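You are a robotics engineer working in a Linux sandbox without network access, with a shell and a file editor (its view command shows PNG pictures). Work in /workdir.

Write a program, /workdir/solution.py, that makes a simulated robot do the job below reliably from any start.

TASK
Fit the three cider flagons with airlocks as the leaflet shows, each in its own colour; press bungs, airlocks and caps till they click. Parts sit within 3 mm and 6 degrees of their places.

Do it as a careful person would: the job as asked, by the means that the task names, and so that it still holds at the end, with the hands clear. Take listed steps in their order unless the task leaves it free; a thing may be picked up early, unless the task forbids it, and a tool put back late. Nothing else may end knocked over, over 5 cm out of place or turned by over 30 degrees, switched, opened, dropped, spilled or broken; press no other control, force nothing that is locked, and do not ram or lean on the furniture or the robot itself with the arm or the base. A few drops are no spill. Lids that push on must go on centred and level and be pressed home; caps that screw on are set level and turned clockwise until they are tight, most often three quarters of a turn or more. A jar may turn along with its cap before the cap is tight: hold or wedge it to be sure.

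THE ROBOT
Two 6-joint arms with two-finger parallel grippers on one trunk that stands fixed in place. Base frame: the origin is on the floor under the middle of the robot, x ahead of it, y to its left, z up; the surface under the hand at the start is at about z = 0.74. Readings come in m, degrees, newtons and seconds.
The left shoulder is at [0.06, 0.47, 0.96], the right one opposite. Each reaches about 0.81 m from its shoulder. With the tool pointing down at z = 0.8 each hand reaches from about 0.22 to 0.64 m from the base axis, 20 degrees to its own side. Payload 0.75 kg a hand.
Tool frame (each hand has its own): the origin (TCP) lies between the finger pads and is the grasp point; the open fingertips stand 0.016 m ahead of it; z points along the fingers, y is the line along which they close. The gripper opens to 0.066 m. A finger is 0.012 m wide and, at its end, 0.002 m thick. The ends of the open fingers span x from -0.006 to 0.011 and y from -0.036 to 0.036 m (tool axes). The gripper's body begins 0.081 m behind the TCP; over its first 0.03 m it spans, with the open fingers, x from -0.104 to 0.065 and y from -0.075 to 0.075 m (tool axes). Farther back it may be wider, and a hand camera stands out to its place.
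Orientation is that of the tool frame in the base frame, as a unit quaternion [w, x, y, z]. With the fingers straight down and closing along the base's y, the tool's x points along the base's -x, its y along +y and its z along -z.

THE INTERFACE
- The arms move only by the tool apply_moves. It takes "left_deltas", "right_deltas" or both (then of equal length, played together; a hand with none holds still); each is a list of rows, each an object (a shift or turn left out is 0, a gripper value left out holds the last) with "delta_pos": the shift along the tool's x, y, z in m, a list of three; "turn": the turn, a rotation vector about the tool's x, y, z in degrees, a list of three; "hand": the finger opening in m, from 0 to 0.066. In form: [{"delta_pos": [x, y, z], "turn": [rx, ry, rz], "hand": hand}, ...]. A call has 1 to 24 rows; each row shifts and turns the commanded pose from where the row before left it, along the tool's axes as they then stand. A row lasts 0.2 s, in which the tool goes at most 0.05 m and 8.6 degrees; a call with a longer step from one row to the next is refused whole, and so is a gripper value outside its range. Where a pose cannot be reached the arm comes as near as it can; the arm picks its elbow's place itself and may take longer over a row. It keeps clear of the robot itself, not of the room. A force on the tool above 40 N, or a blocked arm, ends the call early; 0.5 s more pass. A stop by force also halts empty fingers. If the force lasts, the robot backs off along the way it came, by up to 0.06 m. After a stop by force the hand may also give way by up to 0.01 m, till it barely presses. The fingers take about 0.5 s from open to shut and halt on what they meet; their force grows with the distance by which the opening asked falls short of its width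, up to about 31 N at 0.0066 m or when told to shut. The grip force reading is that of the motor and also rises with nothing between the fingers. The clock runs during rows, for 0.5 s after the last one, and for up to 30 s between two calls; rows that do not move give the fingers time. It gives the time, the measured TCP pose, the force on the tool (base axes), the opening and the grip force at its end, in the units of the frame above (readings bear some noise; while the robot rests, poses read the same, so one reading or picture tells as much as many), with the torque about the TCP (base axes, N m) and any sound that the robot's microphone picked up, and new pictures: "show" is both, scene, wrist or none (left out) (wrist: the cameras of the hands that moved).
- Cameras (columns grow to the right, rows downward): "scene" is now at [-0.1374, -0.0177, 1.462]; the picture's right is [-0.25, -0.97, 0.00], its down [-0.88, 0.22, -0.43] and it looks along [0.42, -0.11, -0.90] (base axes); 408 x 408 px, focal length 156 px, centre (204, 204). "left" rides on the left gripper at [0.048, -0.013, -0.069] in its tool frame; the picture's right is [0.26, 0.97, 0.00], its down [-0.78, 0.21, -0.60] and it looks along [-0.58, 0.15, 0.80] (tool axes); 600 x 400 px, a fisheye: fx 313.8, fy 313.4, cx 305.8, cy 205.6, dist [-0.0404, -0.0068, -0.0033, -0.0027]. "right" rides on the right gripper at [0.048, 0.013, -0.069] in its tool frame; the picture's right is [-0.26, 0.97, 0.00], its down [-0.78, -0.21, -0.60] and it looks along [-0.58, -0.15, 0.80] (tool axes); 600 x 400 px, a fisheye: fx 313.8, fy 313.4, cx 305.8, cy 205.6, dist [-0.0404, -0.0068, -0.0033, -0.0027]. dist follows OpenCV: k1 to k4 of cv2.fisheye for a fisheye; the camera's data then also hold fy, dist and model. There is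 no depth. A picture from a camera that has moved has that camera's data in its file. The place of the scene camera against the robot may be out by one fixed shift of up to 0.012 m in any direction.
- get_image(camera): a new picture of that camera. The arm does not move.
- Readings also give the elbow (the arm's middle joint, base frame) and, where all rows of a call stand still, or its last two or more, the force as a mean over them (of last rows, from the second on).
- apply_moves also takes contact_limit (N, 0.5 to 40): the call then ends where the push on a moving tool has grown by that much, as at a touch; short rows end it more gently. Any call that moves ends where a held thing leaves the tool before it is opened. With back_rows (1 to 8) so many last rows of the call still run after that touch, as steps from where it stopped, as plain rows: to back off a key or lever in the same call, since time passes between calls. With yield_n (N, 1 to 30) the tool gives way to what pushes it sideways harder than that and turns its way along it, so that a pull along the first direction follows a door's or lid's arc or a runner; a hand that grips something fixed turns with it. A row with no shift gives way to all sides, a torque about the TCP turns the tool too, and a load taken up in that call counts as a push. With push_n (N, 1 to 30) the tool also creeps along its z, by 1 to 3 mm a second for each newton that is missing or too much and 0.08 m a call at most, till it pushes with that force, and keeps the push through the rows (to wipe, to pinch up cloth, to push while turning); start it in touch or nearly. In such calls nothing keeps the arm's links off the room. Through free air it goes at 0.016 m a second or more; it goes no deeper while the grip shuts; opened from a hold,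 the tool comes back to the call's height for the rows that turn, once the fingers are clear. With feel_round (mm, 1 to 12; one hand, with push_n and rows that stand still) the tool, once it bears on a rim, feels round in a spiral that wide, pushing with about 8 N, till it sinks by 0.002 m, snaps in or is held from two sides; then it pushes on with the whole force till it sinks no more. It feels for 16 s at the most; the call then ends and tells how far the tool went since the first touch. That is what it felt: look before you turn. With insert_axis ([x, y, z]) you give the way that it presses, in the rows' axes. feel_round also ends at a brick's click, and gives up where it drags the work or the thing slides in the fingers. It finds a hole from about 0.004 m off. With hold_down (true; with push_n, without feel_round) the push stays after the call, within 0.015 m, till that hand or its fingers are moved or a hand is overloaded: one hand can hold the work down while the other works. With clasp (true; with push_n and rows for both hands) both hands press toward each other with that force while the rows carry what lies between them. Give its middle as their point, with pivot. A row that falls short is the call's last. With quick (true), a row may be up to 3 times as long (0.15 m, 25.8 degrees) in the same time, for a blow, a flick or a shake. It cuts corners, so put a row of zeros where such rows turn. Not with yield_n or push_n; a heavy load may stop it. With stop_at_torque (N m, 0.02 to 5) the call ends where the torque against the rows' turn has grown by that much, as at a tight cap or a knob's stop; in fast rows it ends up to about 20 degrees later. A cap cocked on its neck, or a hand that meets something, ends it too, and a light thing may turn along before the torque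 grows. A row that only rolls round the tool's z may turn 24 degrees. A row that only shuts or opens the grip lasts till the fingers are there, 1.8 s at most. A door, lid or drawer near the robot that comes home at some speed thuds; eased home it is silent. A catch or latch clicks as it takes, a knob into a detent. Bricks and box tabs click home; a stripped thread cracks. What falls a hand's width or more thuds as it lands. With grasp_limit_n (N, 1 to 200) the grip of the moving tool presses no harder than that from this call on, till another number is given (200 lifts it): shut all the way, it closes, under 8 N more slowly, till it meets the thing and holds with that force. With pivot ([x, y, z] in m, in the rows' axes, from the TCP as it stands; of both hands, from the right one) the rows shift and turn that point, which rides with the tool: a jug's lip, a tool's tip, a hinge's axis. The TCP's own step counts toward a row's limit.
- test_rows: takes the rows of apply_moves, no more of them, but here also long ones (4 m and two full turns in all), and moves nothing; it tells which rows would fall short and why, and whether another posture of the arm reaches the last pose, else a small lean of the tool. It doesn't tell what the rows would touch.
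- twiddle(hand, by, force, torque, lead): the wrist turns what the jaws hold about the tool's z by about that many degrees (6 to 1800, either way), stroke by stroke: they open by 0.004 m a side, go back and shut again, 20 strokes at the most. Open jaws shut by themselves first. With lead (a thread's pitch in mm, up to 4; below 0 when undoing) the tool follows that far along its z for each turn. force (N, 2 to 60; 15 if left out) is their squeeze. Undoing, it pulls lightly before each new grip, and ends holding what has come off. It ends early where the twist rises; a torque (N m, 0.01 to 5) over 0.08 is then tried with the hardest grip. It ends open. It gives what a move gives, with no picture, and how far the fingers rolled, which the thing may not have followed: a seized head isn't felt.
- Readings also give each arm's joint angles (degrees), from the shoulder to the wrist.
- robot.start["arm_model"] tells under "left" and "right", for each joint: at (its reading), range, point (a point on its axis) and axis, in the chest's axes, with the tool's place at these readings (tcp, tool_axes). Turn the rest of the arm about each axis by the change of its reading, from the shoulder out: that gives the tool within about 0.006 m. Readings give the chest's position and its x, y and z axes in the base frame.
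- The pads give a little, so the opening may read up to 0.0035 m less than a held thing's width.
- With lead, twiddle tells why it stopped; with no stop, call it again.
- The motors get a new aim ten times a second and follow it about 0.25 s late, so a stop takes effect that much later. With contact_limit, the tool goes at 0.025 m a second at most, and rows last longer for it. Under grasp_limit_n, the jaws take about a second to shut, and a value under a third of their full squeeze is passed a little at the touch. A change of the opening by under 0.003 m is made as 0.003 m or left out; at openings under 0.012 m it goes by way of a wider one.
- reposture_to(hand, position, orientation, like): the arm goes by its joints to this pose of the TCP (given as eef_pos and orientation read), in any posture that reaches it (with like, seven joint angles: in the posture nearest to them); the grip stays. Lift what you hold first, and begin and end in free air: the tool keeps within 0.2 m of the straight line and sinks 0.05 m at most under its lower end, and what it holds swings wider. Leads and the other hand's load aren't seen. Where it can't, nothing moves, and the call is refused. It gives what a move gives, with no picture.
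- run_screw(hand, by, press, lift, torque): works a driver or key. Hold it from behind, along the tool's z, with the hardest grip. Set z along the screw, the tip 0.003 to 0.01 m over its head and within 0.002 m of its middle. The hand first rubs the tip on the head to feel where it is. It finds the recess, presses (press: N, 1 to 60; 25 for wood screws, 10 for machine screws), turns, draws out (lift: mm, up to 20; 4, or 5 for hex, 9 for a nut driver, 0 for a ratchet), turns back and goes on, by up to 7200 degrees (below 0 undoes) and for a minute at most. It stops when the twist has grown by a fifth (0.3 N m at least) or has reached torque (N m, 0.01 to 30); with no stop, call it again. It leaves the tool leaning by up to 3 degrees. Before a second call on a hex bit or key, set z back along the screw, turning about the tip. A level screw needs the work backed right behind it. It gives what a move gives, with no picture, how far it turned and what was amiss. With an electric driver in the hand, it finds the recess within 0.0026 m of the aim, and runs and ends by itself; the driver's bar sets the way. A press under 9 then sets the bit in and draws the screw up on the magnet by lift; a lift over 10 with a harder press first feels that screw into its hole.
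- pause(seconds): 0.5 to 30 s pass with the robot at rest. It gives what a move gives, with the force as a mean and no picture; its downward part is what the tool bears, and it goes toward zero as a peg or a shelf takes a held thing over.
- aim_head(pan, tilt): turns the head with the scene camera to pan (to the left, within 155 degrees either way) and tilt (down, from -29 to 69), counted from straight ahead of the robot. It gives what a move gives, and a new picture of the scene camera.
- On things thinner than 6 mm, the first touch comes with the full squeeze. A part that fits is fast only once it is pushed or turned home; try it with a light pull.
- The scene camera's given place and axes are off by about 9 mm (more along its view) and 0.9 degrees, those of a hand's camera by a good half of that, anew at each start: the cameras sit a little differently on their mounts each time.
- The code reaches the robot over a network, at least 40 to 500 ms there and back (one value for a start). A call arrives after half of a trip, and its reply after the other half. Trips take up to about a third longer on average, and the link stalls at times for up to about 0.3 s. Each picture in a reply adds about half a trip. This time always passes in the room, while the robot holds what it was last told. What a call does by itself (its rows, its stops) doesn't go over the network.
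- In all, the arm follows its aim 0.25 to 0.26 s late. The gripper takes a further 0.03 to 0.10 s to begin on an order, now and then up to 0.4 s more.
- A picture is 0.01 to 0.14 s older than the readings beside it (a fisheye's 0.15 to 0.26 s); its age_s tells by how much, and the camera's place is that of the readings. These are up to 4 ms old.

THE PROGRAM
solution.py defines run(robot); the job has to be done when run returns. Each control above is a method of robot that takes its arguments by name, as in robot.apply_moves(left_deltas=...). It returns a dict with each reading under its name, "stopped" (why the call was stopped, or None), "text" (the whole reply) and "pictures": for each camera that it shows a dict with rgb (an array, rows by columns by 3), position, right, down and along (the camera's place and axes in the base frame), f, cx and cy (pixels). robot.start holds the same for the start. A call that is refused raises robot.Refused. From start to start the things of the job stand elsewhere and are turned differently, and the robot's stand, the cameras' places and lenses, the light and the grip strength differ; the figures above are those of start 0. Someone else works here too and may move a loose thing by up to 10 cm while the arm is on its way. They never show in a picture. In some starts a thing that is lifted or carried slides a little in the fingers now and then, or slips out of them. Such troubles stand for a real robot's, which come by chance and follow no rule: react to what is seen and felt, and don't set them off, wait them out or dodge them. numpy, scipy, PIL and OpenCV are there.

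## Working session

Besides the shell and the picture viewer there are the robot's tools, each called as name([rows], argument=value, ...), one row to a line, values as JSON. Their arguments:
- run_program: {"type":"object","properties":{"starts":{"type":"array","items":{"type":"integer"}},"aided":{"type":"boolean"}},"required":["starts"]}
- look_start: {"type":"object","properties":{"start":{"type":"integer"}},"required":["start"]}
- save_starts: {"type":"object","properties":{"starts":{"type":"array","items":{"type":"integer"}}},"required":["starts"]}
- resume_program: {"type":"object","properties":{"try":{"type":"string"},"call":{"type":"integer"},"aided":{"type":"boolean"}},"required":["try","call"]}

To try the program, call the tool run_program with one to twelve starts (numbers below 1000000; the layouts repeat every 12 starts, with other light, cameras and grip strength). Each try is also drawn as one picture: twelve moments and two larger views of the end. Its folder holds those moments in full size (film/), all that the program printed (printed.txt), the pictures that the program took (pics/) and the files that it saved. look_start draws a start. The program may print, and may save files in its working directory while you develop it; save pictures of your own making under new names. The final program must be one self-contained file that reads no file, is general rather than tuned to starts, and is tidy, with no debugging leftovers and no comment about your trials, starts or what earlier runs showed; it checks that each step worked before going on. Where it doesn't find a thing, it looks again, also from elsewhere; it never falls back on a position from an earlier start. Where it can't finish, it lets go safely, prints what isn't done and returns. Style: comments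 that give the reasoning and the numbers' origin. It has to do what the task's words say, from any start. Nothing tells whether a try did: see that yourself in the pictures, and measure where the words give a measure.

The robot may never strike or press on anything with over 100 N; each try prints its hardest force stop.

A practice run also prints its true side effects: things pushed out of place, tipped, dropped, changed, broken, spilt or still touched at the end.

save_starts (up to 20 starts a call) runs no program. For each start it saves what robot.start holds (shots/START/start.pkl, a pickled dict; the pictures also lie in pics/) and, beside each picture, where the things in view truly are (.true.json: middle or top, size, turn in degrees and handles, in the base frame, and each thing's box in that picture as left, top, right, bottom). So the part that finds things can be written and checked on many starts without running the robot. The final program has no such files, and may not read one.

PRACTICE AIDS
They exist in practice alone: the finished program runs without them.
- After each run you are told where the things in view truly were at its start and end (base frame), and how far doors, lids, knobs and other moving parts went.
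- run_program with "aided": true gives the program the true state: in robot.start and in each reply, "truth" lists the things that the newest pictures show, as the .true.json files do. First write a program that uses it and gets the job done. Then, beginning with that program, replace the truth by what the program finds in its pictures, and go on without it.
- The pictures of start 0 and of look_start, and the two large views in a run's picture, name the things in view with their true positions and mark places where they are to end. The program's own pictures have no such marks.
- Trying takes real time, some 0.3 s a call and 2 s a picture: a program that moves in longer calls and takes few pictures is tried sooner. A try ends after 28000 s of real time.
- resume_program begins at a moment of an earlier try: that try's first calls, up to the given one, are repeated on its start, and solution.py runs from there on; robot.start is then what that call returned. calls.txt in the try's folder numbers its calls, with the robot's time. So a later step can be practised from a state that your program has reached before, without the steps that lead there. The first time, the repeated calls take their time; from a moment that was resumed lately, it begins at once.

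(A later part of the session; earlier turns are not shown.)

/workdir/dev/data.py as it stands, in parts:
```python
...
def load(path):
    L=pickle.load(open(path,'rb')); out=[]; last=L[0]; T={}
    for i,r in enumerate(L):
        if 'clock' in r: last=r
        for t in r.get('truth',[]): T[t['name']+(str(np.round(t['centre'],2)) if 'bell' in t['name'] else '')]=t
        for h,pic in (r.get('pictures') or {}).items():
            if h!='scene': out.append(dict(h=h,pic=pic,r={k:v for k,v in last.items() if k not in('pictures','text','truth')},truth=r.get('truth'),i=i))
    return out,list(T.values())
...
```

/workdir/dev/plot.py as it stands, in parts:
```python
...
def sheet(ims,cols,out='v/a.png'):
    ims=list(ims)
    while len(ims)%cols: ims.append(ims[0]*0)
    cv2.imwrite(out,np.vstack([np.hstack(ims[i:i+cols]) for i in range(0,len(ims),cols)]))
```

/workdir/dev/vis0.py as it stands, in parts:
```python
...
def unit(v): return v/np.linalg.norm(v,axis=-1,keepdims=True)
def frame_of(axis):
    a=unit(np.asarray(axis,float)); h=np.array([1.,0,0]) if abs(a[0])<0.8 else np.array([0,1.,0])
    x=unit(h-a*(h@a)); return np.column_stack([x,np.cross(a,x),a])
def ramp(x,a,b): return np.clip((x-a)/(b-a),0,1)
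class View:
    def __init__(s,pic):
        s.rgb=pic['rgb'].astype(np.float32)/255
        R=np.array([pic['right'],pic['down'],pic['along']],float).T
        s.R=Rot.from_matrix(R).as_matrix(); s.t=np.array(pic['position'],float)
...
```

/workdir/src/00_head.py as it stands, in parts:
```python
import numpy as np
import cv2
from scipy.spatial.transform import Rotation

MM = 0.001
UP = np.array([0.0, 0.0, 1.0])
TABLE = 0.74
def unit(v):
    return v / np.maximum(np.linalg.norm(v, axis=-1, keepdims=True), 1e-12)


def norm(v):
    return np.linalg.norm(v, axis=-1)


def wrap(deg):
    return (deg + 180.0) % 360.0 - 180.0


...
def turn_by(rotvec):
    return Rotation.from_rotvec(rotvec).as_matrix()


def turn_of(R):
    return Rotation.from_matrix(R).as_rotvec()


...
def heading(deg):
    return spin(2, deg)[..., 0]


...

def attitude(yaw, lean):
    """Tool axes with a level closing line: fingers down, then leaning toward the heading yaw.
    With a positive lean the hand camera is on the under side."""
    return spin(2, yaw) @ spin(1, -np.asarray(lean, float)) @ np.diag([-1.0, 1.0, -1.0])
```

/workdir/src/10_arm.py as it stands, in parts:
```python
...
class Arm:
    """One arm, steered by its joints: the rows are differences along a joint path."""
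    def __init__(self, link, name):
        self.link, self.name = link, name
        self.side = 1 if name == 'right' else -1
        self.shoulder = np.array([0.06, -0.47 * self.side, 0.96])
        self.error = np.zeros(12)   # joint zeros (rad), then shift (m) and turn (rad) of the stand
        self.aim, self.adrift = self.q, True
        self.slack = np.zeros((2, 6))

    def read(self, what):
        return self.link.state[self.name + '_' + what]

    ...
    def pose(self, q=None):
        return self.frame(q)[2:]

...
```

```bash
cd /workdir; cat dev/t3.py; cat dev/t4.py | head -50; python3 - <<'EOF'
import pickle
L=pickle.load(open('dev/layouts.pkl','rb'))
for s in range(12):
    print(s,[(t['name'],t['centre'],t['size'],t['yaw']) for t in L[s] if t['name'].split()[-1] in('leaflet','stand')], sum('bell' in t['name'] for t in L[s]))
EOF
```

```text
import sys,pickle; sys.path.insert(0,'dev')
from vis0 import *
from base0 import q2R
from scipy.optimize import least_squares
np.set_printoptions(precision=2,suppress=True,linewidth=170)
cams=[]
for s in range(12):
    D,T=pickle.load(open(f'dev/d{s}.pkl','rb'))
    for h in('right','left'):
        ds=[d for d in D if d['h']==h and d['i']>0][1:4]
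        d=ds[0]; v=View(d['pic']); R=q2R(d['r'][h+'_orientation']); p=np.array(d['r'][h+'_eef_pos'])
        t0=R.T@(v.t-p); R0=R.T@v.R
        if s==0: print(h,t0*1000,R0.round(4).tolist(),v.f,v.c,v.k)
        vs=[(View(d['pic']),d['r'][h+'_width']) for d in ds]
        mx=np.max([View(d['pic']).val for d in D if d['h']==h and d['r'][h+'_width']>0.06][:7],0)
        thr=0.6*np.median(mx[20:120,150:450])
        dark=cv2.morphologyEx((mx<thr).astype(np.uint8),cv2.MORPH_OPEN,np.ones((3,3)))
        tips=[]
        for x0,x1 in ((150,305),(305,460)):
            ys,xs=np.nonzero(dark[90:260,x0:x1]); y=ys.min(); tips.append((xs[ys<=y+1].mean()+x0,y+90))
        cams.append(dict(s=s,h=h,t0=t0,R0=R0,vs=vs,tips=np.array(tips)))
def pose(c,x,v):
    v.t=c['t0']+x[:3]*MM; v.R=Rot.from_rotvec(np.radians(x[3:])).as_matrix()@c['R0']
for c in cams:
    v=c['vs'][0][0]
    def f(x):
        pose(c,np.r_[x,0,0,0],v); return np.r_[(v.project(np.array([[7.5,-34,16],[7.5,34,16]])*MM)-c['tips']).ravel(),x/10]
    c['x']=np.r_[least_squares(f,np.zeros(3)).x,0,0,0]
g=np.array([-2.5,-15,7.5,1.5,14.5,14,16.,16.,0,3])
def edges(g,w,sg,camy):
    xb,xb2,xa,ya,xa2,ya2,zb,za,yb,yb2=g
    B=np.array([xb,yb,zb]);B2=np.array([xb2,yb2,-30]);A=np.array([xa,0,za]);A1=np.array([xa,ya,za]);A2=np.array([xa2,ya2,-15])
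    out=[]
    sees=camy*sg<w/2-0.004
    for a,b,n,lo,hi,ins in ((B,B2,24,.08,1,A2),(A,B,5,.25,.8,A2),(A2,A1,20,.0,.88,B2)):
        if not sees and a is not A2: continue
        u=np.linspace(lo,hi,n)[:,None]; P=a+u*(b-a); out.append(np.c_[P,np.tile(b-a,(n,1)),ins-P])
    o=np.concatenate(out)*MM*np.tile([1,sg,1],3); o[:,1]+=sg*w/2
    return o
def meas(c,reach):
    ob=[]
    for v,w in c['vs']:
        pose(c,c['x'],v)
        for sg in(-1,1):
            o=edges(g,w,sg,v.t[1]); uv=v.project(o[:,:3]); t=unit(v.project(o[:,:3]+1e-3*o[:,3:6])-uv); n=np.c_[t[:,1],-t[:,0]]
            n*=-sg
            ks=np.arange(-reach-1,reach+1.01,.5); val=v.sample(v.smooth.max(2),uv[:,None]+ks[None,:,None]*n[:,None])
            gr=(val[:,2:]-val[:,:-2]); sc=gr/(val[:,:-2]+.05); j=np.clip(sc.argmax(1),1,len(ks)-4); i=np.arange(len(uv))
            j=np.clip(j+(gr[i,j+1]>gr[i,j]),1,len(ks)-4)
            l,m,r=gr[i,j-1],gr[i,j],gr[i,j+1]; off=ks[j+1]+np.clip(.25*(l-r)/np.minimum(l-2*m+r,-1e-6),-.5,.5)
            ob.append((v,w,sg,v.t[1],uv+n*off[:,None],n,(m>0.03)&v.inside(uv)))
    c['ob']=ob
def res(c,x,g):
    out=[]
    for v,w,sg,cy,q,n,ok in c['ob']:
        pose(c,x,v); out.append(((v.project(edges(g,w,sg,cy)[:,:3])-q)*n).sum(1)[ok])
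    return np.concatenate(out)
for reach in (20,20,12,12,12,8,8,8,6,4,3,3):
    A=np.zeros((10+6*24,)*2); b=np.zeros(len(A)); rs=[]
    for k,c in enumerate(cams):
        meas(c,reach); r=res(c,c['x'],g); J=np.zeros((len(r),len(A)))
        for i in range(10): J[:,i]=(res(c,c['x'],g+np.eye(10)[i]*.01)-r)/.01
        for i in range(6): J[:,10+6*k+i]=(res(c,c['x']+np.eye(6)[i]*.01,g)-r)/.01
        w=1/(1+(r/(reach/3))**2)*0.3; A+=J.T@(J*w[:,None]); b-=J.T@(w*r); rs.append(r)
    pr=np.r_[np.array([.01,10,1,1,5,10,.01,.2,1,3])**-2,np.tile(np.array([4,4,4,.35,.35,.35])**-2.,24)]
    x0=np.r_[g-[-2.5,-15,7.5,1.5,14.5,14,16.,16.,0,3],np.concatenate([c['x'] for c in cams])]
    dx=np.linalg.solve(A+np.diag(pr),b-pr*x0); g=g+dx[:10]
    for k,c in enumerate(cams): c['x']=c['x']+dx[10+6*k:16+6*k]
    print(reach,g,np.median(np.abs(np.concatenate(rs))))
X=np.array([c['x'] for c in cams]); print(X); print(X.mean(0),X.std(0))
pickle.dump({(c['s'],c['h']):(c['t0']+c['x'][:3]*MM,Rot.from_rotvec(np.radians(c['x'][3:])).as_matrix()@c['R0']) for c in cams},open('dev/mounts.pkl','wb'))
ims=[]
for c in cams[:3]:
  for k in (0,1):
    v,w=c['vs'][k]; pose(c,c['x'],v); im=cv2.resize((v.rgb[100:400,140:470,::-1]**.6*255).astype(np.uint8),None,fx=1.8,fy=1.8,interpolation=cv2.INTER_CUBIC)
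    for sg in(-1,1):
        for u in v.project(edges(g,w,sg,v.t[1])[:,:3]): cv2.circle(im,tuple(((u-[140,100]+.5)*1.8).astype(int)),1,(0,255,255),-1)
    ims.append(im)
cv2.imwrite('v/a.png',np.vstack([np.hstack(ims[0::2]),np.hstack(ims[1::2])]))
import sys,pickle; sys.path.insert(0,'dev')
from vis0 import *
from base0 import q2R,readq,fk
from t1 import S
from scipy.optimize import least_squares
np.set_printoptions(precision=2,suppress=True,linewidth=170)
M=pickle.load(open('dev/mounts.pkl','rb'))
def parts(T):
    for t in T:
        k=t['name'].split()[-1]
        if k in S:
            y=np.radians(t['yaw'])
            yield k,t['name'].split()[0],np.array(t['centre']),(np.array([0,0,1.]) if k!='airlock' else -np.array([np.cos(y),np.sin(y),0]))
def move(v,t0,R0,x): v.t=t0+x[:3]; v.R=Rot.from_rotvec(x[3:]).as_matrix()@R0
out=[]
for s in map(int,sys.argv[1:]):
    D,T=pickle.load(open(f'dev/d{s}.pkl','rb')); P=list(parts(T)); out=[]
    for d in D:
        h=d['h']; v=View(d['pic']); R=q2R(d['r'][h+'_orientation']); p=np.array(d['r'][h+'_eef_pos']); mt,mR=M[s,h]
        t0=p+R@mt; R0=R@mR; move(v,t0,R0,np.zeros(6))
        bl={}
        for c in('red','green','purple'):
            n,lab,st,ce=cv2.connectedComponentsWithStats((v.m[c]>.5).astype(np.uint8)); bl[c]=ce[1:][st[1:,4]>40]
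        Q=[(c,q-(0.012*a if k=='airlock' else 0)) for k,c,q,a in P if c in bl and len(bl[c]) and v.inside(v.project(q),10)]
        if len(Q)<4: continue
        def f(x):
            move(v,t0,R0,x); r=[]
            for c,q in Q:
                e=bl[c]-v.project(q); r.append(e[np.linalg.norm(e,axis=1).argmin()])
            return np.r_[np.ravel(r),x[:3]/0.004,x[3:]/0.03]
        x=np.zeros(6)
        for sc in(15,6,2): x=least_squares(f,x,loss='cauchy',f_scale=sc,x_scale=[.01]*3+[.03]*3).x
        for reach in(5,3,2,2):
            move(v,t0,R0,x); t1,R1=v.t,v.R; Js=[];os_=[];n=0
            for k,c,q,a in P:
                if c=='float' or not v.inside(v.project(q),5): continue
                m=measure(v,S[k],c,q,a,reach)
                if m is None or m['ok'].mean()<0.5: continue
                ok=m['ok']&m['sil']; Js.append(-np.c_[m['G'],np.cross(m['W']-v.t,m['G'])][ok]); os_.append(m['off'][ok]); n+=1
            if n<4: break
            H=np.diag([0.02**-2]*3+[0.1**-2]*3); b=-H@x
            for J,o in zip(Js,os_):
                w=1/(1+(o/(reach/2))**2)/(0.5**2)*min(1,6/max(len(o),1)); H+=J.T@(J*w[:,None]); b+=J.T@(w*o)
            x=x+np.linalg.solve(H,b)
        if n<4: continue
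        move(v,t0,R0,x); Rt=v.R@mR.T; pt=v.t-Rt@mt; med=np.median(np.abs(np.concatenate(os_))); sd=np.sqrt(np.diag(np.linalg.inv(H)))
        out.append(dict(h=h,i=d['i'],q=readq(d['r'],h),t=v.t,R=v.R,H=H,med=med,n=n,p=p,Rr=R,pt=pt,Rt=Rt))
        if s in(0,4): print(s,h[0],readq(d['r'],h).round(0),'dp',(pt-p)*1000,'dr',np.degrees(x[3:]),n,round(med,2),'sd',(sd[:3]*1000).max().round(1),np.degrees(sd[3:]).max().round(2))
    pickle.dump(out,open(f'dev/pnp{s}.pkl','wb'))
0 [('airlock stand', [0.395, -0.62, 0.753], [0.19, 0.06, 0.026], -90.0)] 3
1 [('airlock stand', [0.417, -0.529, 0.753], [0.19, 0.06, 0.026], -98.0)] 3
2 [('airlock stand', [0.445, -0.42, 0.753], [0.19, 0.06, 0.026], -90.0), ('leaflet', [0.792, -0.066, 0.873], [0.42, 0.193, 0.265], -88.0)] 3
3 [('airlock stand', [0.495, -0.27, 0.753], [0.19, 0.06, 0.026], -90.0)] 3
4 [('airlock stand', [0.495, -0.37, 0.753], [0.19, 0.06, 0.026], -90.0)] 3
5 [('airlock stand', [0.445, -0.42, 0.753], [0.19, 0.06, 0.026], -90.0)] 3
6 [('airlock stand', [0.445, -0.32, 0.753], [0.19, 0.06, 0.026], -90.0), ('leaflet', [0.726, -0.02, 0.873], [0.42, 0.193, 0.265], -85.0)] 3
7 [('airlock stand', [0.495, -0.27, 0.753], [0.19, 0.06, 0.026], -90.0)] 3
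8 [('airlock stand', [0.445, -0.57, 0.753], [0.19, 0.06, 0.026], -90.0), ('leaflet', [0.783, -0.192, 0.873], [0.42, 0.193, 0.265], -82.0)] 3
9 [('airlock stand', [0.495, -0.47, 0.753], [0.19, 0.06, 0.026], -90.0), ('leaflet', [0.792, -0.081, 0.873], [0.42, 0.193, 0.265], -86.0)] 3
10 [('airlock stand', [0.445, -0.32, 0.753], [0.19, 0.06, 0.026], -90.0), ('leaflet', [0.778, 0.087, 0.873], [0.42, 0.193, 0.265], -99.0)] 3
11 [('airlock stand', [0.395, -0.57, 0.753], [0.19, 0.06, 0.026], -90.0), ('leaflet', [0.716, -0.319, 0.873], [0.42, 0.193, 0.265], -92.0)] 3
```

```bash
cd /workdir; python3 - <<'EOF'
import pickle,cv2,numpy as np,sys
sys.path.insert(0,'dev'); from plot import sheet
ims=[]
for s,h,k in [(1,'right',1),(3,'left',4),(5,'right',4),(6,'left',2),(7,'right',5),(9,'right',3),(10,'left',5),(11,'right',4),(2,'right',2)]:
    D,T=pickle.load(open(f'dev/d{s}.pkl','rb')); P=[d for d in D if d['h']==h]
    im=P[k+1]['pic']['rgb'][...,::-1].copy(); cv2.putText(im,f'{s} {h} {k+1}',(3,14),0,.5,(0,255,255)); ims.append(im)
    if s==1: print([(d['h'][0],d['i'],round(d['r'][d['h']+'_width'],3)) for d in D])
sheet(ims,3)
EOF
```

```text
[('r', 0, 0.066), ('l', 0, 0.066), ('r', 4, 0.066), ('r', 6, 0.066), ('r', 8, 0.03), ('r', 11, 0.066), ('r', 13, 0.066), ('r', 15, 0.066), ('r', 17, 0.066), ('r', 20, 0.066), ('r', 22, 0.066), ('r', 24, 0.066), ('r', 26, 0.066), ('r', 29, 0.066), ('r', 31, 0.066), ('r', 33, 0.066), ('l', 38, 0.066), ('l', 40, 0.066), ('l', 42, 0.03), ('l', 45, 0.066), ('l', 47, 0.066), ('l', 49, 0.066), ('l', 51, 0.066), ('l', 54, 0.066), ('l', 56, 0.066), ('l', 58, 0.066), ('l', 60, 0.066), ('l', 63, 0.066), ('l', 65, 0.066), ('l', 67, 0.066), ('l', 72, 0.066), ('l', 78, 0.066)]
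```

View /workdir/v/a.png

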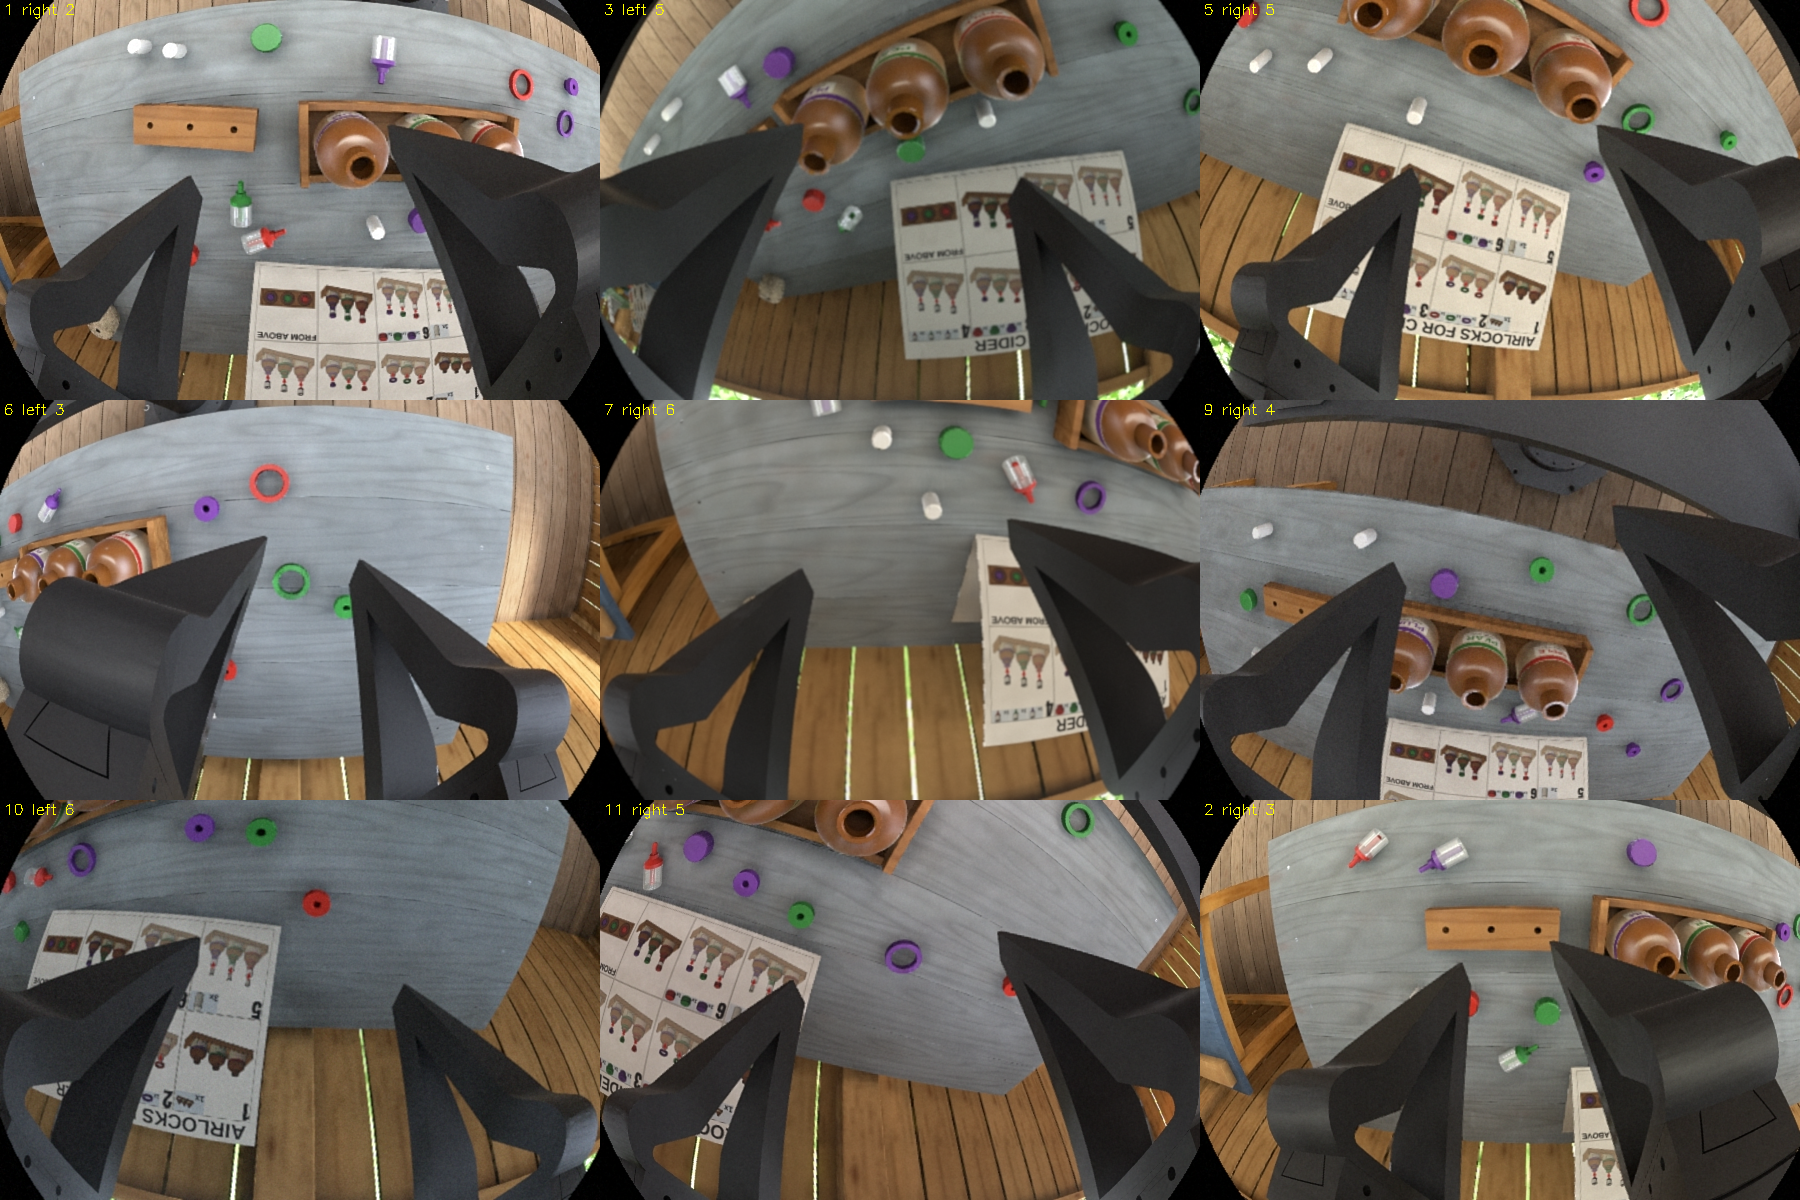

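```bash
cd /workdir; python3 - <<'EOF'
s=open('src/00_head.py').read()
s=s.replace("import numpy as np\nimport cv2\nfrom scipy.spatial.transform import Rotation\n","import itertools\nfrom collections import namedtuple\n\nimport cv2\nimport numpy as np\nfrom scipy.spatial import ConvexHull\nfrom scipy.spatial.transform import Rotation\n")
s=s.replace("def wrap(deg):",'''def ramp(x, zero, one):
    return np.clip((x - zero) / (one - zero), 0, 1)


def wrap(deg):''')
s=s.replace("def attitude(yaw, lean):",'''def frame_of(axis):
    """Any axes whose z is the given one."""
    z = unit(axis)
    x = unit(np.cross([0.0, 1.0, 0.0] if abs(z[1]) < 0.8 else [1.0, 0.0, 0.0], z))
    return np.column_stack([x, np.cross(z, x), z])


def attitude(yaw, lean):''')
open('src/00_head.py','w').write(s)
s=open('src/10_arm.py').read()
s=s.replace("""        self.error = np.zeros(12)   # joint zeros (rad), then shift (m) and turn (rad) of the stand
""","""        self.error = np.zeros(12)   # joint zeros (rad), then shift (m) and turn (rad) of the stand
        camera, (tcp, R) = link.state['pictures'][name], self.pose()
        self.lens = R.T @ (camera['position'] - tcp)
        self.lens_axes = turn_by(turn_of(R.T @ np.column_stack([camera[k] for k in ('right', 'down', 'along')])))
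""")
open('src/10_arm.py','w').write(s)
EOF
cat > src/20_shapes.py <<'EOF'


# ---------------------------------------------------------------- shapes
class Solid:
    """A body of revolution about z, from its outline: (radius, height) in mm, counter-clockwise.
    creases lists the corners that show as a line even where both of their faces are in view."""

    def __init__(self, outline, creases=()):
        self.corners, self.creases = np.array(outline, float) * MM, creases
        self.ends = np.roll(self.corners, -1, 0)
        self.normals = unit((self.ends - self.corners)[:, ::-1] * [1, -1])
        self.faces = np.flatnonzero(self.corners[:, 0] + self.ends[:, 0] > 0)

    def cast(self, eye, rays):
        """How far each unit ray from the eye goes till it meets the solid, and on which face."""
        a, b = self.corners[self.faces], self.ends[self.faces]
        flat = a[:, 1] == b[:, 1]
        dz = rays[:, 2:] + 1e-12
        dd, ed, ee = (rays[:, :2] ** 2).sum(1)[:, None], rays[:, :2] @ eye[:2, None], eye[:2] @ eye[:2]
        t = (a[:, 1] - eye[2]) / dz
        rr = ee + 2 * t * ed + t * t * dd
        far = np.where(flat & (t > 0) & ((rr - a[:, 0] ** 2) * (rr - b[:, 0] ** 2) <= 0), t, np.inf)
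        slope = (b[:, 0] - a[:, 0]) / (b[:, 1] - a[:, 1] + flat)
        r = a[:, 0] + slope * (eye[2] - a[:, 1])
        A, B = dd - (slope * dz) ** 2 + 1e-15, ed - r * slope * dz
        square = B * B - A * (ee - r * r)
        for sign in (-1, 1):
            t = (sign * np.sqrt(np.abs(square)) - B) / A
            z = eye[2] + t * dz
            far = np.where(~flat & (square > 0) & (t > 0) & (t < far) & ((z - a[:, 1]) * (z - b[:, 1]) <= 0), t, far)
        return far.min(1), self.faces[far.argmin(1)]

    def outline(self, eye, step):
        """Points a step apart on the lines that the eye could see: rims, creases and the flanks'
        horizons. Gives the points, their tangents, their normals and whether they bound the body."""
        away, toward = max(norm(eye[:2]), 1e-6), np.arctan2(eye[1], eye[0])
        rows = []
        for i in np.flatnonzero(self.corners[:, 0] > 0):
            (r, z), before, after = self.corners[i], self.normals[i - 1], self.normals[i]
            count = int(np.clip(2 * np.pi * r / step, 10, 72))
            phi = (np.arange(count) + 0.5) * 2 * np.pi / count
            one, two = (n[0] * (away * np.cos(phi) - r) + n[1] * (eye[2] - z) > 0 for n in (before, after))
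            rim = (one != two) & (before[0] * after[1] > before[1] * after[0])
            keep = rim | (one & two & (i in self.creases))
            rows.append(np.c_[phi, np.tile([r, z, 0, 0, 1, *unit(before + after)], (count, 1)), rim][keep])
        for a, b, n in zip(self.corners, self.ends, self.normals):
            cosine = (a[0] - n[1] * (eye[2] - a[1]) / n[0]) / away if n[0] > 0 else 1
            count = int(min(norm(b - a) / step + 0.5, 20)) * (abs(cosine) < 1)
            rows += [[[sign * np.arccos(cosine), *(a + (b - a) * (k + 0.5) / count), *unit(b - a), 0, *n, 1]]
                     for sign in (-1, 1) for k in range(count)]
        phi, r, z, out, up, around, n_out, n_up, bound = np.concatenate(rows).T
        c, s = np.cos(phi + toward), np.sin(phi + toward)
        return (np.c_[r * c, r * s, z], np.c_[out * c - around * s, out * s + around * c, up],
                np.c_[n_out * c, n_out * s, n_up], bound > 0)


# The parts about their middles, as they stand on the flagon, and the flagon about its mouth.
# All were measured in hand-camera pictures.
SOLIDS = {
    'ring': Solid([(19.5, -6), (28, -6), (28, 6), (19.5, 6)], (2, 3)),
    'bung': Solid([(4.7, -13), (10, -13), (11.5, -11), (11.5, 1), (18, 1), (18, 13), (6, 13), (4.7, 11.5)], (5,)),
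    'airlock': Solid([(0, -35), (3.7, -35), (4.7, -34), (4.7, -17), (8.2, -17), (8.2, -12), (17, -4), (17, 1),
                      (5, 1), (5, 31), (0, 31)], (7, 9)),
    'chamber': Solid([(15.5, 1), (17, 1), (17, 35), (15.5, 35)], (2,)),
    'bell': Solid([(0, 19.5), (9.3, 19.5), (9.3, -21.5), (11, -21.5), (11, 19.5), (9, 21.5), (0, 21.5)], (4,)),
    'cap': Solid([(0, 9.5), (17.5, 9.5), (17.5, -11.5), (20.3, -11.5), (20.3, 10.5), (19.3, 11.5), (0, 11.5)], (4,)),
    'flagon': Solid([(12, -45), (17, -45), (44, -100), (44, -62), (42, -53), (36, -43), (27, -35), (17.5, -29),
                     (17.5, -1), (16.5, 0), (13.5, 0), (12, -1.5)], (8,))}
COLOURS = ('red', 'green', 'purple')
MOUTH, PITCH = TABLE + 0.14, 0.11

# A piece is a solid with its paint, at a place in the axes of the rigid body that it is part of.
# One without paint only hides others.
Piece = namedtuple('Piece', 'solid paint at')


def pieces_of(kind, colour, at=np.zeros(3)):
    return [Piece(SOLIDS[kind], colour, at)] + [Piece(SOLIDS['chamber'], 'clear', at)] * (kind == 'airlock')


# A finger as cross-sections (z, x from, x to, y from, y to) in mm of the tool frame, with y counted
# outward from the pad; taken from its outline in the hand camera.
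FINGER = np.array([[16, -2.5, 7.3, 0, 1.9], [-15, -14, 13.5, 3, 15.4], [-30, -20, 21, 4.5, 22],
                   [-55, -35, 30, 7, 35], [-75, -35, 30, 0, 35]]) * MM


def section(row):
    z, x0, x1, y0, y1 = row
    return [[x, y, z] for x in (x0, x1) for y in (y0, y1)]


FINGER_PLANES = [ConvexHull(section(a) + section(b)).equations for a, b in zip(FINGER, FINGER[1:])]
EOF
cat > src/30_view.py <<'EOF'


# ---------------------------------------------------------------- pictures
class View:
    """A picture of a hand camera, placed by the arm's present calibration."""

    def __init__(self, arm, picture):
        self.arm, self.q, self.width = arm, arm.q, arm.read('width')
        self.f, self.centre = np.array([picture['f'], picture['fy']]), np.array([picture['cx'], picture['cy']])
        self.dist = picture['dist']
        self.rgb = cv2.GaussianBlur(picture['rgb'].astype(np.float32) / 255, (0, 0), 0.6)
        hue, self.tint, self.light = cv2.split(cv2.cvtColor(cv2.GaussianBlur(self.rgb, (0, 0), 0.6), cv2.COLOR_RGB2HSV))
        lit = ramp(self.light * self.tint, 0.025, 0.05)
        # Per paint: its hue, the half widths of full and of no trust, and the least saturation.
        bands = {'red': (-2, 11, 17, 0.25), 'green': (125, 25, 40, 0.17), 'purple': (277, 22, 35, 0.17),
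                 'brown': (27, 12, 20, 0.22)}
        self.paint = {name: ramp(np.abs(wrap(hue - mid)), none, full) * ramp(self.tint, pale, pale + 0.15) * lit
                      for name, (mid, full, none, pale) in bands.items()}
        self.place()

    def place(self, q=None):
        self.tcp, self.tool = self.arm.pose(self.q if q is None else q)
        self.eye, self.axes = self.tcp + self.tool @ self.arm.lens, self.tool @ self.arm.lens_axes

    def bend(self, theta):
        return theta * np.polyval(list(self.dist[::-1]) + [1], theta * theta)

    def project(self, points):
        X = (points - self.eye) @ self.axes
        r = norm(X[..., :2]) + 1e-12
        return self.centre + self.f * X[..., :2] * (self.bend(np.minimum(np.arctan2(r, X[..., 2]), 1.35)) / r)[..., None]

    def rays(self, uv):
        x = (uv - self.centre) / self.f
        theta = r = norm(x) + 1e-12
        for _ in range(6):
            theta = np.minimum(theta * r / self.bend(theta), 1.35)
        return np.concatenate([x * (np.sin(theta) / r)[..., None], np.cos(theta)[..., None]], -1) @ self.axes.T

    def on_level(self, uv, z):
        ray = self.rays(uv)
        return self.eye + ray * ((z - self.eye[2]) / np.minimum(ray[..., 2], -0.05))[..., None]

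    @staticmethod
    def sample(image, uv):
        """The image at a two-dimensional array of pixel positions."""
        return cv2.remap(image, uv.astype(np.float32), None, cv2.INTER_LINEAR, borderMode=cv2.BORDER_REPLICATE)

    def inside(self, uv, border=4):
        """The fisheye's image circle ends at about 0.96 focal lengths."""
        size = np.array(self.light.shape[::-1])
        return ((uv > border) & (uv < size - 1 - border)).all(-1) & (norm((uv - self.centre) / self.f) < 0.96)

    def behind_fingers(self, points, pad=1.0 * MM):
        hidden = np.zeros(points.shape[:-1], bool)
        for side, planes in itertools.product((-1, 1), FINGER_PLANES):
            a, b = ((p * [1, side, 1] - [0, self.width / 2, 0]) @ planes[:, :3].T + planes[:, 3] - pad
                    for p in (self.arm.lens, (points - self.tcp) @ self.tool))
            cut = a / np.where(a == b, 1e-12, a - b)
            enter = np.where(a > 0, np.where(b > 0, 2, cut), 0).max(-1)
            hidden |= enter < np.where((a <= 0) & (b > 0), cut, 1).min(-1)
        return hidden

    def shows(self, points, border=4):
        return self.inside(self.project(points), border) & ~self.behind_fingers(points)

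    def depths(self, pieces, pos, R, rays):
        """For each piece of a rigid body, how far the rays go till they meet it."""
        return np.array([p.solid.cast((self.eye - pos) @ R - p.at, rays @ R)[0] for p in pieces])

    def outline(self, pieces, pos, R, others=()):
        """The visible outline of a rigid body: points, their pixels, the outward pixel directions,
        the piece of each, and whether its paint ends there. others are bodies that may hide it."""
        found = []
        for i, piece in enumerate(pieces):
            eye = (self.eye - pos) @ R - piece.at
            if piece.paint:
                P, T, N, bound = piece.solid.outline(eye, 2.5 * norm(eye) / self.f[0])
                found.append(np.c_[(P + piece.at) @ R.T + pos, T @ R.T, N @ R.T, bound, np.full(len(P), i)])
        found = np.concatenate(found)
        found = found[self.shows(found[:, :3])]
        P, T, N, bound, owner = found[:, :3], found[:, 3:6], found[:, 6:9], found[:, 9] > 0, found[:, 10].astype(int)
        beside = P + 0.15 * MM * N - self.eye
        paints = np.array([str(p.paint) for p in pieces] + [str(p.paint) for body in others for p in body[0]])
        depth = np.concatenate([self.depths(*body, unit(beside)) for body in [(pieces, pos, R), *others]])
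        before, clear = depth < norm(beside) - 0.3 * MM, (paints == 'clear')[:, None]
        alike = np.isfinite(depth) & (paints[:, None] == paints[owner])
        bound &= ~(before & clear).any(0) & ~alike.any(0)
        uv = self.project(P)
        across = unit(self.project(P + 1e-4 * T) - uv)[:, ::-1] * [1, -1]
        across *= np.where(((self.project(P + 1e-4 * N) - uv) * across).sum(1) < 0, -1, 1)[:, None]
        seen = ~(before & ~clear).any(0)
        return P[seen], uv[seen], across[seen], owner[seen], bound[seen]

    def edges(self, uv, across, reach, paints):
        """The distance in pixels from each point to the likeliest edge within reach, NaN for none.
        Where a paint is named, the edge has to be one at which that paint ends."""
        steps = np.arange(-reach - 3, reach + 3.01, 0.5)
        lines = uv[:, None] + steps[:, None] * across[:, None]
        rgb = self.sample(self.rgb, lines)
        slope, steps = norm(rgb[:, 7:-5] - rgb[:, 5:-7]), steps[6:-6]
        score = np.sqrt(slope) * np.exp(-(steps / reach) ** 2)
        for name in set(paints) & set(COLOURS):
            share = self.sample(self.paint[name], lines[paints == name])
            score[paints == name] *= ramp(share[:, 2:-10] - share[:, 10:-2], 0.3, 0.8)
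        peak = (slope[:, 1:-1] >= slope[:, :-2]) & (slope[:, 1:-1] >= slope[:, 2:]) & (slope[:, 1:-1] > 0.018)
        score = score[:, 1:-1] * peak
        i, j = np.arange(len(uv)), score.argmax(1) + 1
        left, top, right = slope[i, j - 1], slope[i, j], slope[i, j + 1]
        return np.where(score.max(1) > 0, steps[j] + 0.25 * (left - right) / np.minimum(left - 2 * top + right, -1e-6), np.nan)


Fit = namedtuple('Fit', 'pos R spread quality count')


def doubt(shift, turn, axes=np.eye(3)):
    """Covariance of a pose from its spreads along (mm) and about (degrees) the given axes."""
    both = np.kron(np.eye(2), axes)
    return both @ np.diag(np.r_[np.ones(3) * shift * MM, np.ones(3) * np.radians(turn)] ** 2) @ both.T


def fit(view, pieces, pos, R, prior, reaches=(10, 6, 4, 2, 2), others=()):
    """Move a rigid body till its outline lies on the picture's edges. quality is the share of the
    outline that found an edge within a pixel; a clear piece's faint lines don't count toward it."""
    start, trust = (pos, R), np.linalg.inv(prior)
    for reach in reaches:
        P, uv, across, owner, bound = view.outline(pieces, pos, R, others)
        if len(P) < 12:
            return Fit(*start, prior, 0.0, 0)
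        paints = np.array([str(p.paint) for p in pieces])[owner]
        off = view.edges(uv, across, reach, np.where(bound, paints, ''))
        G = np.stack([((view.project(P + 1e-4 * e) - uv) * across).sum(1) / 1e-4 for e in np.eye(3)], 1)
        J = np.c_[G, np.cross(P - pos, G)]
        weight, off = np.isfinite(off) * np.where(bound & (paints != 'clear'), 2.0, 1.0), np.nan_to_num(off)
        home, step = np.r_[start[0] - pos, turn_of(start[1] @ R.T)], np.zeros(6)
        for scale in (reach, reach / 2, max(reach / 4, 0.5)):
            w = weight / (1 + ((off - J @ step) / scale) ** 2) ** 2
            spread = np.linalg.inv(J.T @ (J * w[:, None]) + trust)
            step = spread @ (J.T @ (w * off) + trust @ home)
        pos, R = pos + step[:3], turn_by(step[3:]) @ R
    good, counts = (weight > 0) & (np.abs(off - J @ step) < 1), paints != 'clear'
    return Fit(pos, R, spread, good[counts].sum() / max(counts.sum(), 12), int(good.sum()))


# Straight edges of a finger that its camera sees (mm; y outward from the pad), with the stretch of
# each that is free of corners. The first two face the gap and show only from within it.
FINGER_EDGES = [((-2.5, 0, 16), (-19.1, 4.5, -30), 0.08, 1.0, 24), ((7.3, 0, 16), (-2.5, 0, 16), 0.25, 0.8, 5),
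                ((13.5, 15.4, -15), (7.3, 1.9, 16), 0.0, 0.88, 20)]


def locate_camera(arm, views):
    """Where the camera truly sits on the hand, from the dark fingers at two openings."""
    given, given_axes = arm.lens, arm.lens_axes

    def pixels(view, x, points):
        arm.lens, arm.lens_axes = given + x[:3], turn_by(x[3:]) @ given_axes
        view.place()
        return view.project(points @ view.tool.T + view.tcp)

    def solve(x, residuals, scale):
        r = residuals(x)
        J = np.stack([(residuals(x + 1e-5 * e) - r) / 1e-5 for e in np.eye(6)], 1)
        w, trust = 0.3 / (1 + (r / scale) ** 2), np.linalg.inv(doubt(5, 0.35))
        return x - np.linalg.solve(J.T @ (J * w[:, None]) + trust, J.T @ (w * r) + trust @ x)

    # What is dark in every picture is a finger; its topmost corner is the tip.
    wide = [v for v in views if v.width > 0.06]
    brightest = np.max([v.light for v in wide], 0)
    dark = cv2.morphologyEx(np.uint8(brightest < 0.6 * np.median(brightest[20:120, 150:450])), cv2.MORPH_OPEN, np.ones((3, 3)))
    tips = []
    for left in (150, 305):
        rows, columns = np.nonzero(dark[90:260, left:left + 155])
        tips.append([columns[rows <= rows.min() + 1].mean() + left, rows.min() + 90])
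    corners, x = np.array([[7.5, -34, 16], [7.5, 34, 16]]) * MM, np.zeros(6)
    for _ in range(3):
        x = solve(x, lambda x: (pixels(wide[0], x, corners) - tips).ravel(), 100)
    for reach in (12, 12, 8, 8, 5, 3, 3):
        found = []
        for view, side in itertools.product(views, (-1, 1)):
            for a, b, low, high, count in FINGER_EDGES[2 * (side * arm.lens[1] > view.width / 2 - 4 * MM):]:
                points = (a + np.linspace(low, high, count)[:, None] * np.subtract(b, a)) * MM
                points = (points + [0, view.width / 2, 0]) * [1, side, 1]
                uv = pixels(view, x, points)
                across = -side * unit(np.gradient(uv, axis=0))[:, ::-1] * [1, -1]
                steps = np.arange(-reach, reach + 0.01, 0.5)
                light = view.sample(view.light, uv[:, None] + steps[:, None] * across[:, None])
                rise = np.gradient(light, axis=1)
                best = steps[(rise / (light + 0.05)).argmax(1)]
                uv = uv + across * best[:, None]
                off = view.edges(uv, across, 2, np.full(count, ''))
                ok = np.isfinite(off) & view.inside(uv) & (rise.max(1) > 0.015)
                found.append((view, points[ok], (uv + across * off[:, None])[ok], across[ok]))
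        x = solve(x, lambda x: np.concatenate([((pixels(v, x, p) - uv) * n).sum(1) for v, p, uv, n in found]), reach / 4)
    for view in views:
        pixels(view, x, corners)
EOF
cat > dev/lib.py <<'EOF'
import glob,pickle,sys,time,os
os.environ.setdefault('OPENBLAS_NUM_THREADS','1')
for _f in sorted(glob.glob('/workdir/src/*.py')): exec(compile(open(_f).read(),_f,'exec'),globals())
np.set_printoptions(precision=2,suppress=True,linewidth=190)
cv2.setNumThreads(1)
def sheet(ims,cols,out='/workdir/v/a.png'):
    ims=list(ims)
    while len(ims)%cols: ims.append(ims[0]*0)
    cv2.imwrite(out,np.vstack([np.hstack(ims[i:i+cols]) for i in range(0,len(ims),cols)]))
class FakeLink:
    def __init__(s,state): s.state=state
def dataset(s):
    D,T=pickle.load(open(f'/workdir/dev/d{s}.pkl','rb'))
    L=FakeLink(dict(D[0]['r'],pictures={d['h']:d['pic'] for d in D[:2]})); arms={h:Arm(L,h) for h in('right','left')}; V=[]
    for d in D:
        L.state=d['r']; v=View(arms[d['h']],d['pic']); v.i=d['i']; V.append(v)
    return arms,V,T
def parts(T):
    for t in T:
        k=t['name'].split()[-1]
        if k in SOLIDS and 'carrier' not in t['name']:
            yield k,t['name'].split()[0].replace('float','white'),np.array(t['centre'])-[0,0,0 if k in('ring','bung','airlock') else -.0005],(UP if k!='airlock' else -heading(t['yaw']))
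def bgr(v,g=1): return (np.clip(v.rgb,0,1)[...,::-1]**g*255).astype(np.uint8).copy()
def crop(v,pieces,pos,R,size=.04,px=360,others=(),text='',at=None):
    at=pos if at is None else at
    u=v.project(at); w=size/norm(at-v.eye)*314; s=px/2/w
    im=cv2.warpAffine(bgr(v,.8),np.array([[s,0,px/2-s*u[0]],[0,s,px/2-s*u[1]]]),(px,px),flags=cv2.INTER_CUBIC)
    if pieces:
        P,uv,ac,ow,bd=v.outline(pieces,pos,R,others)
        if len(P):
            off=v.edges(uv,ac,2,np.where(bd,np.array([str(p.paint) for p in pieces])[ow],''))
            for q,o,b in zip(uv,off,bd): cv2.circle(im,tuple((((q-u)*s+px/2)*16).astype(int).tolist()),14,((0,255,255) if b else (255,255,0)) if abs(o)<1 else (255,0,0),-1,cv2.LINE_AA,4)
    cv2.putText(im,text,(3,14),0,.45,(255,255,255),1,cv2.LINE_AA); return im
EOF
cat > dev/u1.py <<'EOF'
from lib import *
M=pickle.load(open('dev/mounts.pkl','rb')); ims=[]; out={}
for s in range(12):
    arms,V,T=dataset(s)
    for h,a in arms.items():
        vs=[v for v in V if v.arm is a and v.i>0][:7]; t=time.time(); locate_camera(a,vs)
        print(s,h,(a.lens-M[s,h][0])*1000,np.degrees(turn_of(a.lens_axes@M[s,h][1].T)),round(time.time()-t,1)); out[s,h]=(a.lens,a.lens_axes)
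        if s in(1,6,9):
            v=vs[2 if h=='left' else 1]; uv=np.stack(np.meshgrid(np.arange(600.),np.arange(400.)),-1); m=v.behind_fingers(v.eye+v.rays(uv)*.3)
            im=bgr(v,.7); im[cv2.Canny(np.uint8(m)*255,1,2)>0]=(0,255,255); ims.append(im)
sheet(ims,3); pickle.dump(out,open('dev/mounts2.pkl','wb'))
EOF
python3 - <<'EOF'
s=open('/workdir/src/10_arm.py').read()
s=s.replace("""        camera, (tcp, R) = link.state['pictures'][name], self.pose()
""","""        camera, (tcp, R) = link.state['pictures'][name], self.pose()
""")
open('/workdir/src/10_arm.py','w').write(s)
EOF
python3 dev/u1.py
```

```text
0 right [ 0.16 -0.   -0.  ] [-0.   -0.13 -0.  ] 0.3
0 left [-0.   -0.2  -0.17] [-0.08  0.01 -0.08] 0.3
1 right [ 0.03  0.11 -0.06] [ 0.02 -0.04  0.06] 0.3
1 left [-0.03 -0.39 -0.12] [-0.13 -0.   -0.15] 0.3
2 right [-0.01  0.07 -0.18] [0.02 0.02 0.03] 0.3
2 left [ 0.03  0.11 -0.09] [ 0.07 -0.01  0.03] 0.3
3 right [0.1  0.15 0.  ] [ 0.07 -0.09  0.04] 0.3
3 left [ 0.06 -0.1  -0.11] [-0.04 -0.04 -0.04] 0.3
4 right [ 0.03 -0.06 -0.19] [-0.03  0.01 -0.03] 0.3
4 left [-0.02 -0.03 -0.16] [-0.02  0.04 -0.  ] 0.3
5 right [ 0.14 -0.06 -0.16] [-0.02 -0.06 -0.04] 0.3
5 left [ 0.06  0.1  -0.11] [ 0.04 -0.01  0.04] 0.3
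6 right [-0.08  0.   -0.2 ] [-0.02  0.08  0.01] 0.3
6 left [-0.01 -0.24 -0.08] [-0.1  -0.01 -0.09] 0.3
7 right [-0.03  0.02 -0.19] [ 0.02  0.05 -0.  ] 0.3
7 left [-0.04 -0.08 -0.18] [ 0.    0.04 -0.05] 0.3
8 right [-1.08  2.29 -1.92] [0.23 0.22 1.72] 0.3
8 left [ 0.17  0.02 -0.06] [ 0.01 -0.1   0.01] 0.3
9 right [ 0.01 -0.08 -0.18] [-0.07  0.04 -0.02] 0.3
9 left [ 0.02 -0.13 -0.1 ] [-0.07 -0.   -0.03] 0.3
10 right [ 0.11 -0.22 -0.16] [-0.09 -0.04 -0.09] 0.3
10 left [ 0.04 -0.05 -0.19] [-0.02 -0.   -0.01] 0.3
11 right [ 0.15  0.01 -0.05] [ 0.01 -0.1  -0.01] 0.3
11 left [-0.08  0.03 -0.35] [0.04 0.13 0.  ] 0.3
```

View /workdir/v/a.png

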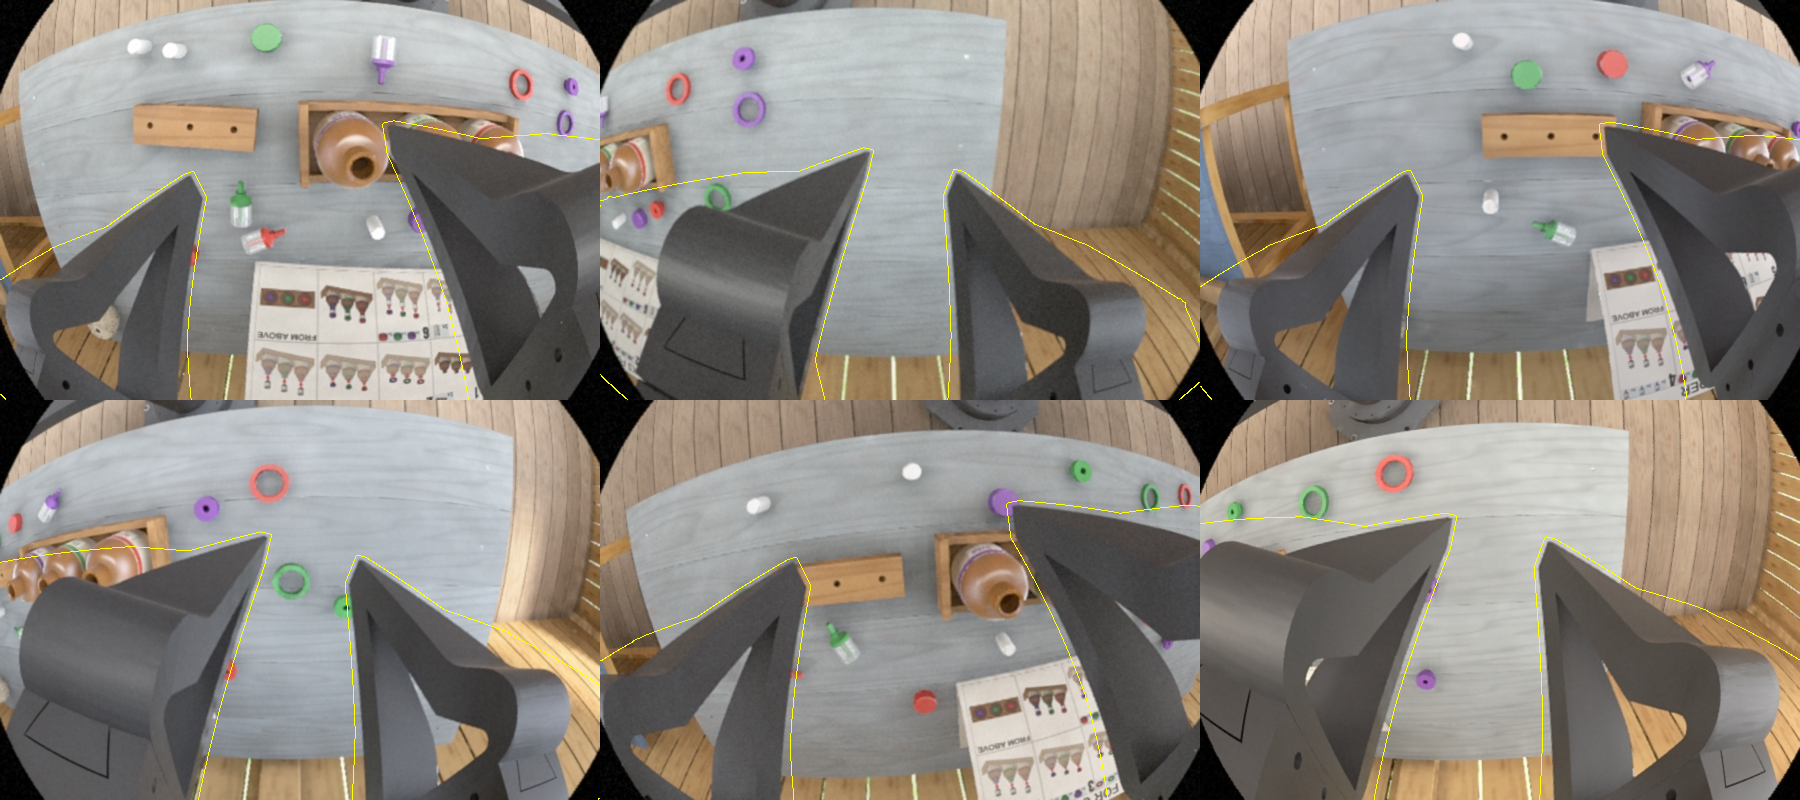

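```bash
cd /workdir; sed -i 's/\[-30, -20, 21, 4.5, 22\],/[-30, -20, 18, 4.5, 22],/; s/\[-55, -35, 30, 7, 35\], \[-75, -35, 30, 0, 35\]/[-55, -35, 24, 7, 33], [-75, -35, 15, 0, 33]/' src/20_shapes.py; cat > dev/u2.py <<'EOF'
from lib import *
M=pickle.load(open('dev/mounts.pkl','rb'));M2=pickle.load(open('dev/mounts2.pkl','rb')); ims=[]
arms,V,T=dataset(8); a=arms['right']; vs=[v for v in V if v.arm is a and v.i>0][:7]; n=a.lens_axes
for MM_ in (M,M2):
    a.lens,a.lens_axes=MM_[8,'right']; print(a.lens*1000,np.degrees(turn_of(a.lens_axes@n.T)))
    for v in vs[1:4]:
        v.place(); uv=np.stack(np.meshgrid(np.arange(600.),np.arange(400.)),-1); m=v.behind_fingers(v.eye+v.rays(uv)*.3,0)
        im=bgr(v,.7); im[cv2.Canny(np.uint8(m)*255,1,2)>0]=(0,255,255); ims.append(im)
sheet(ims,3)
EOF
python3 dev/u2.py
```

```text
[ 39.65   9.09 -59.22] [ 0.1   0.02 -0.52]
[ 38.58  11.39 -61.14] [0.32 0.24 1.2 ]
```

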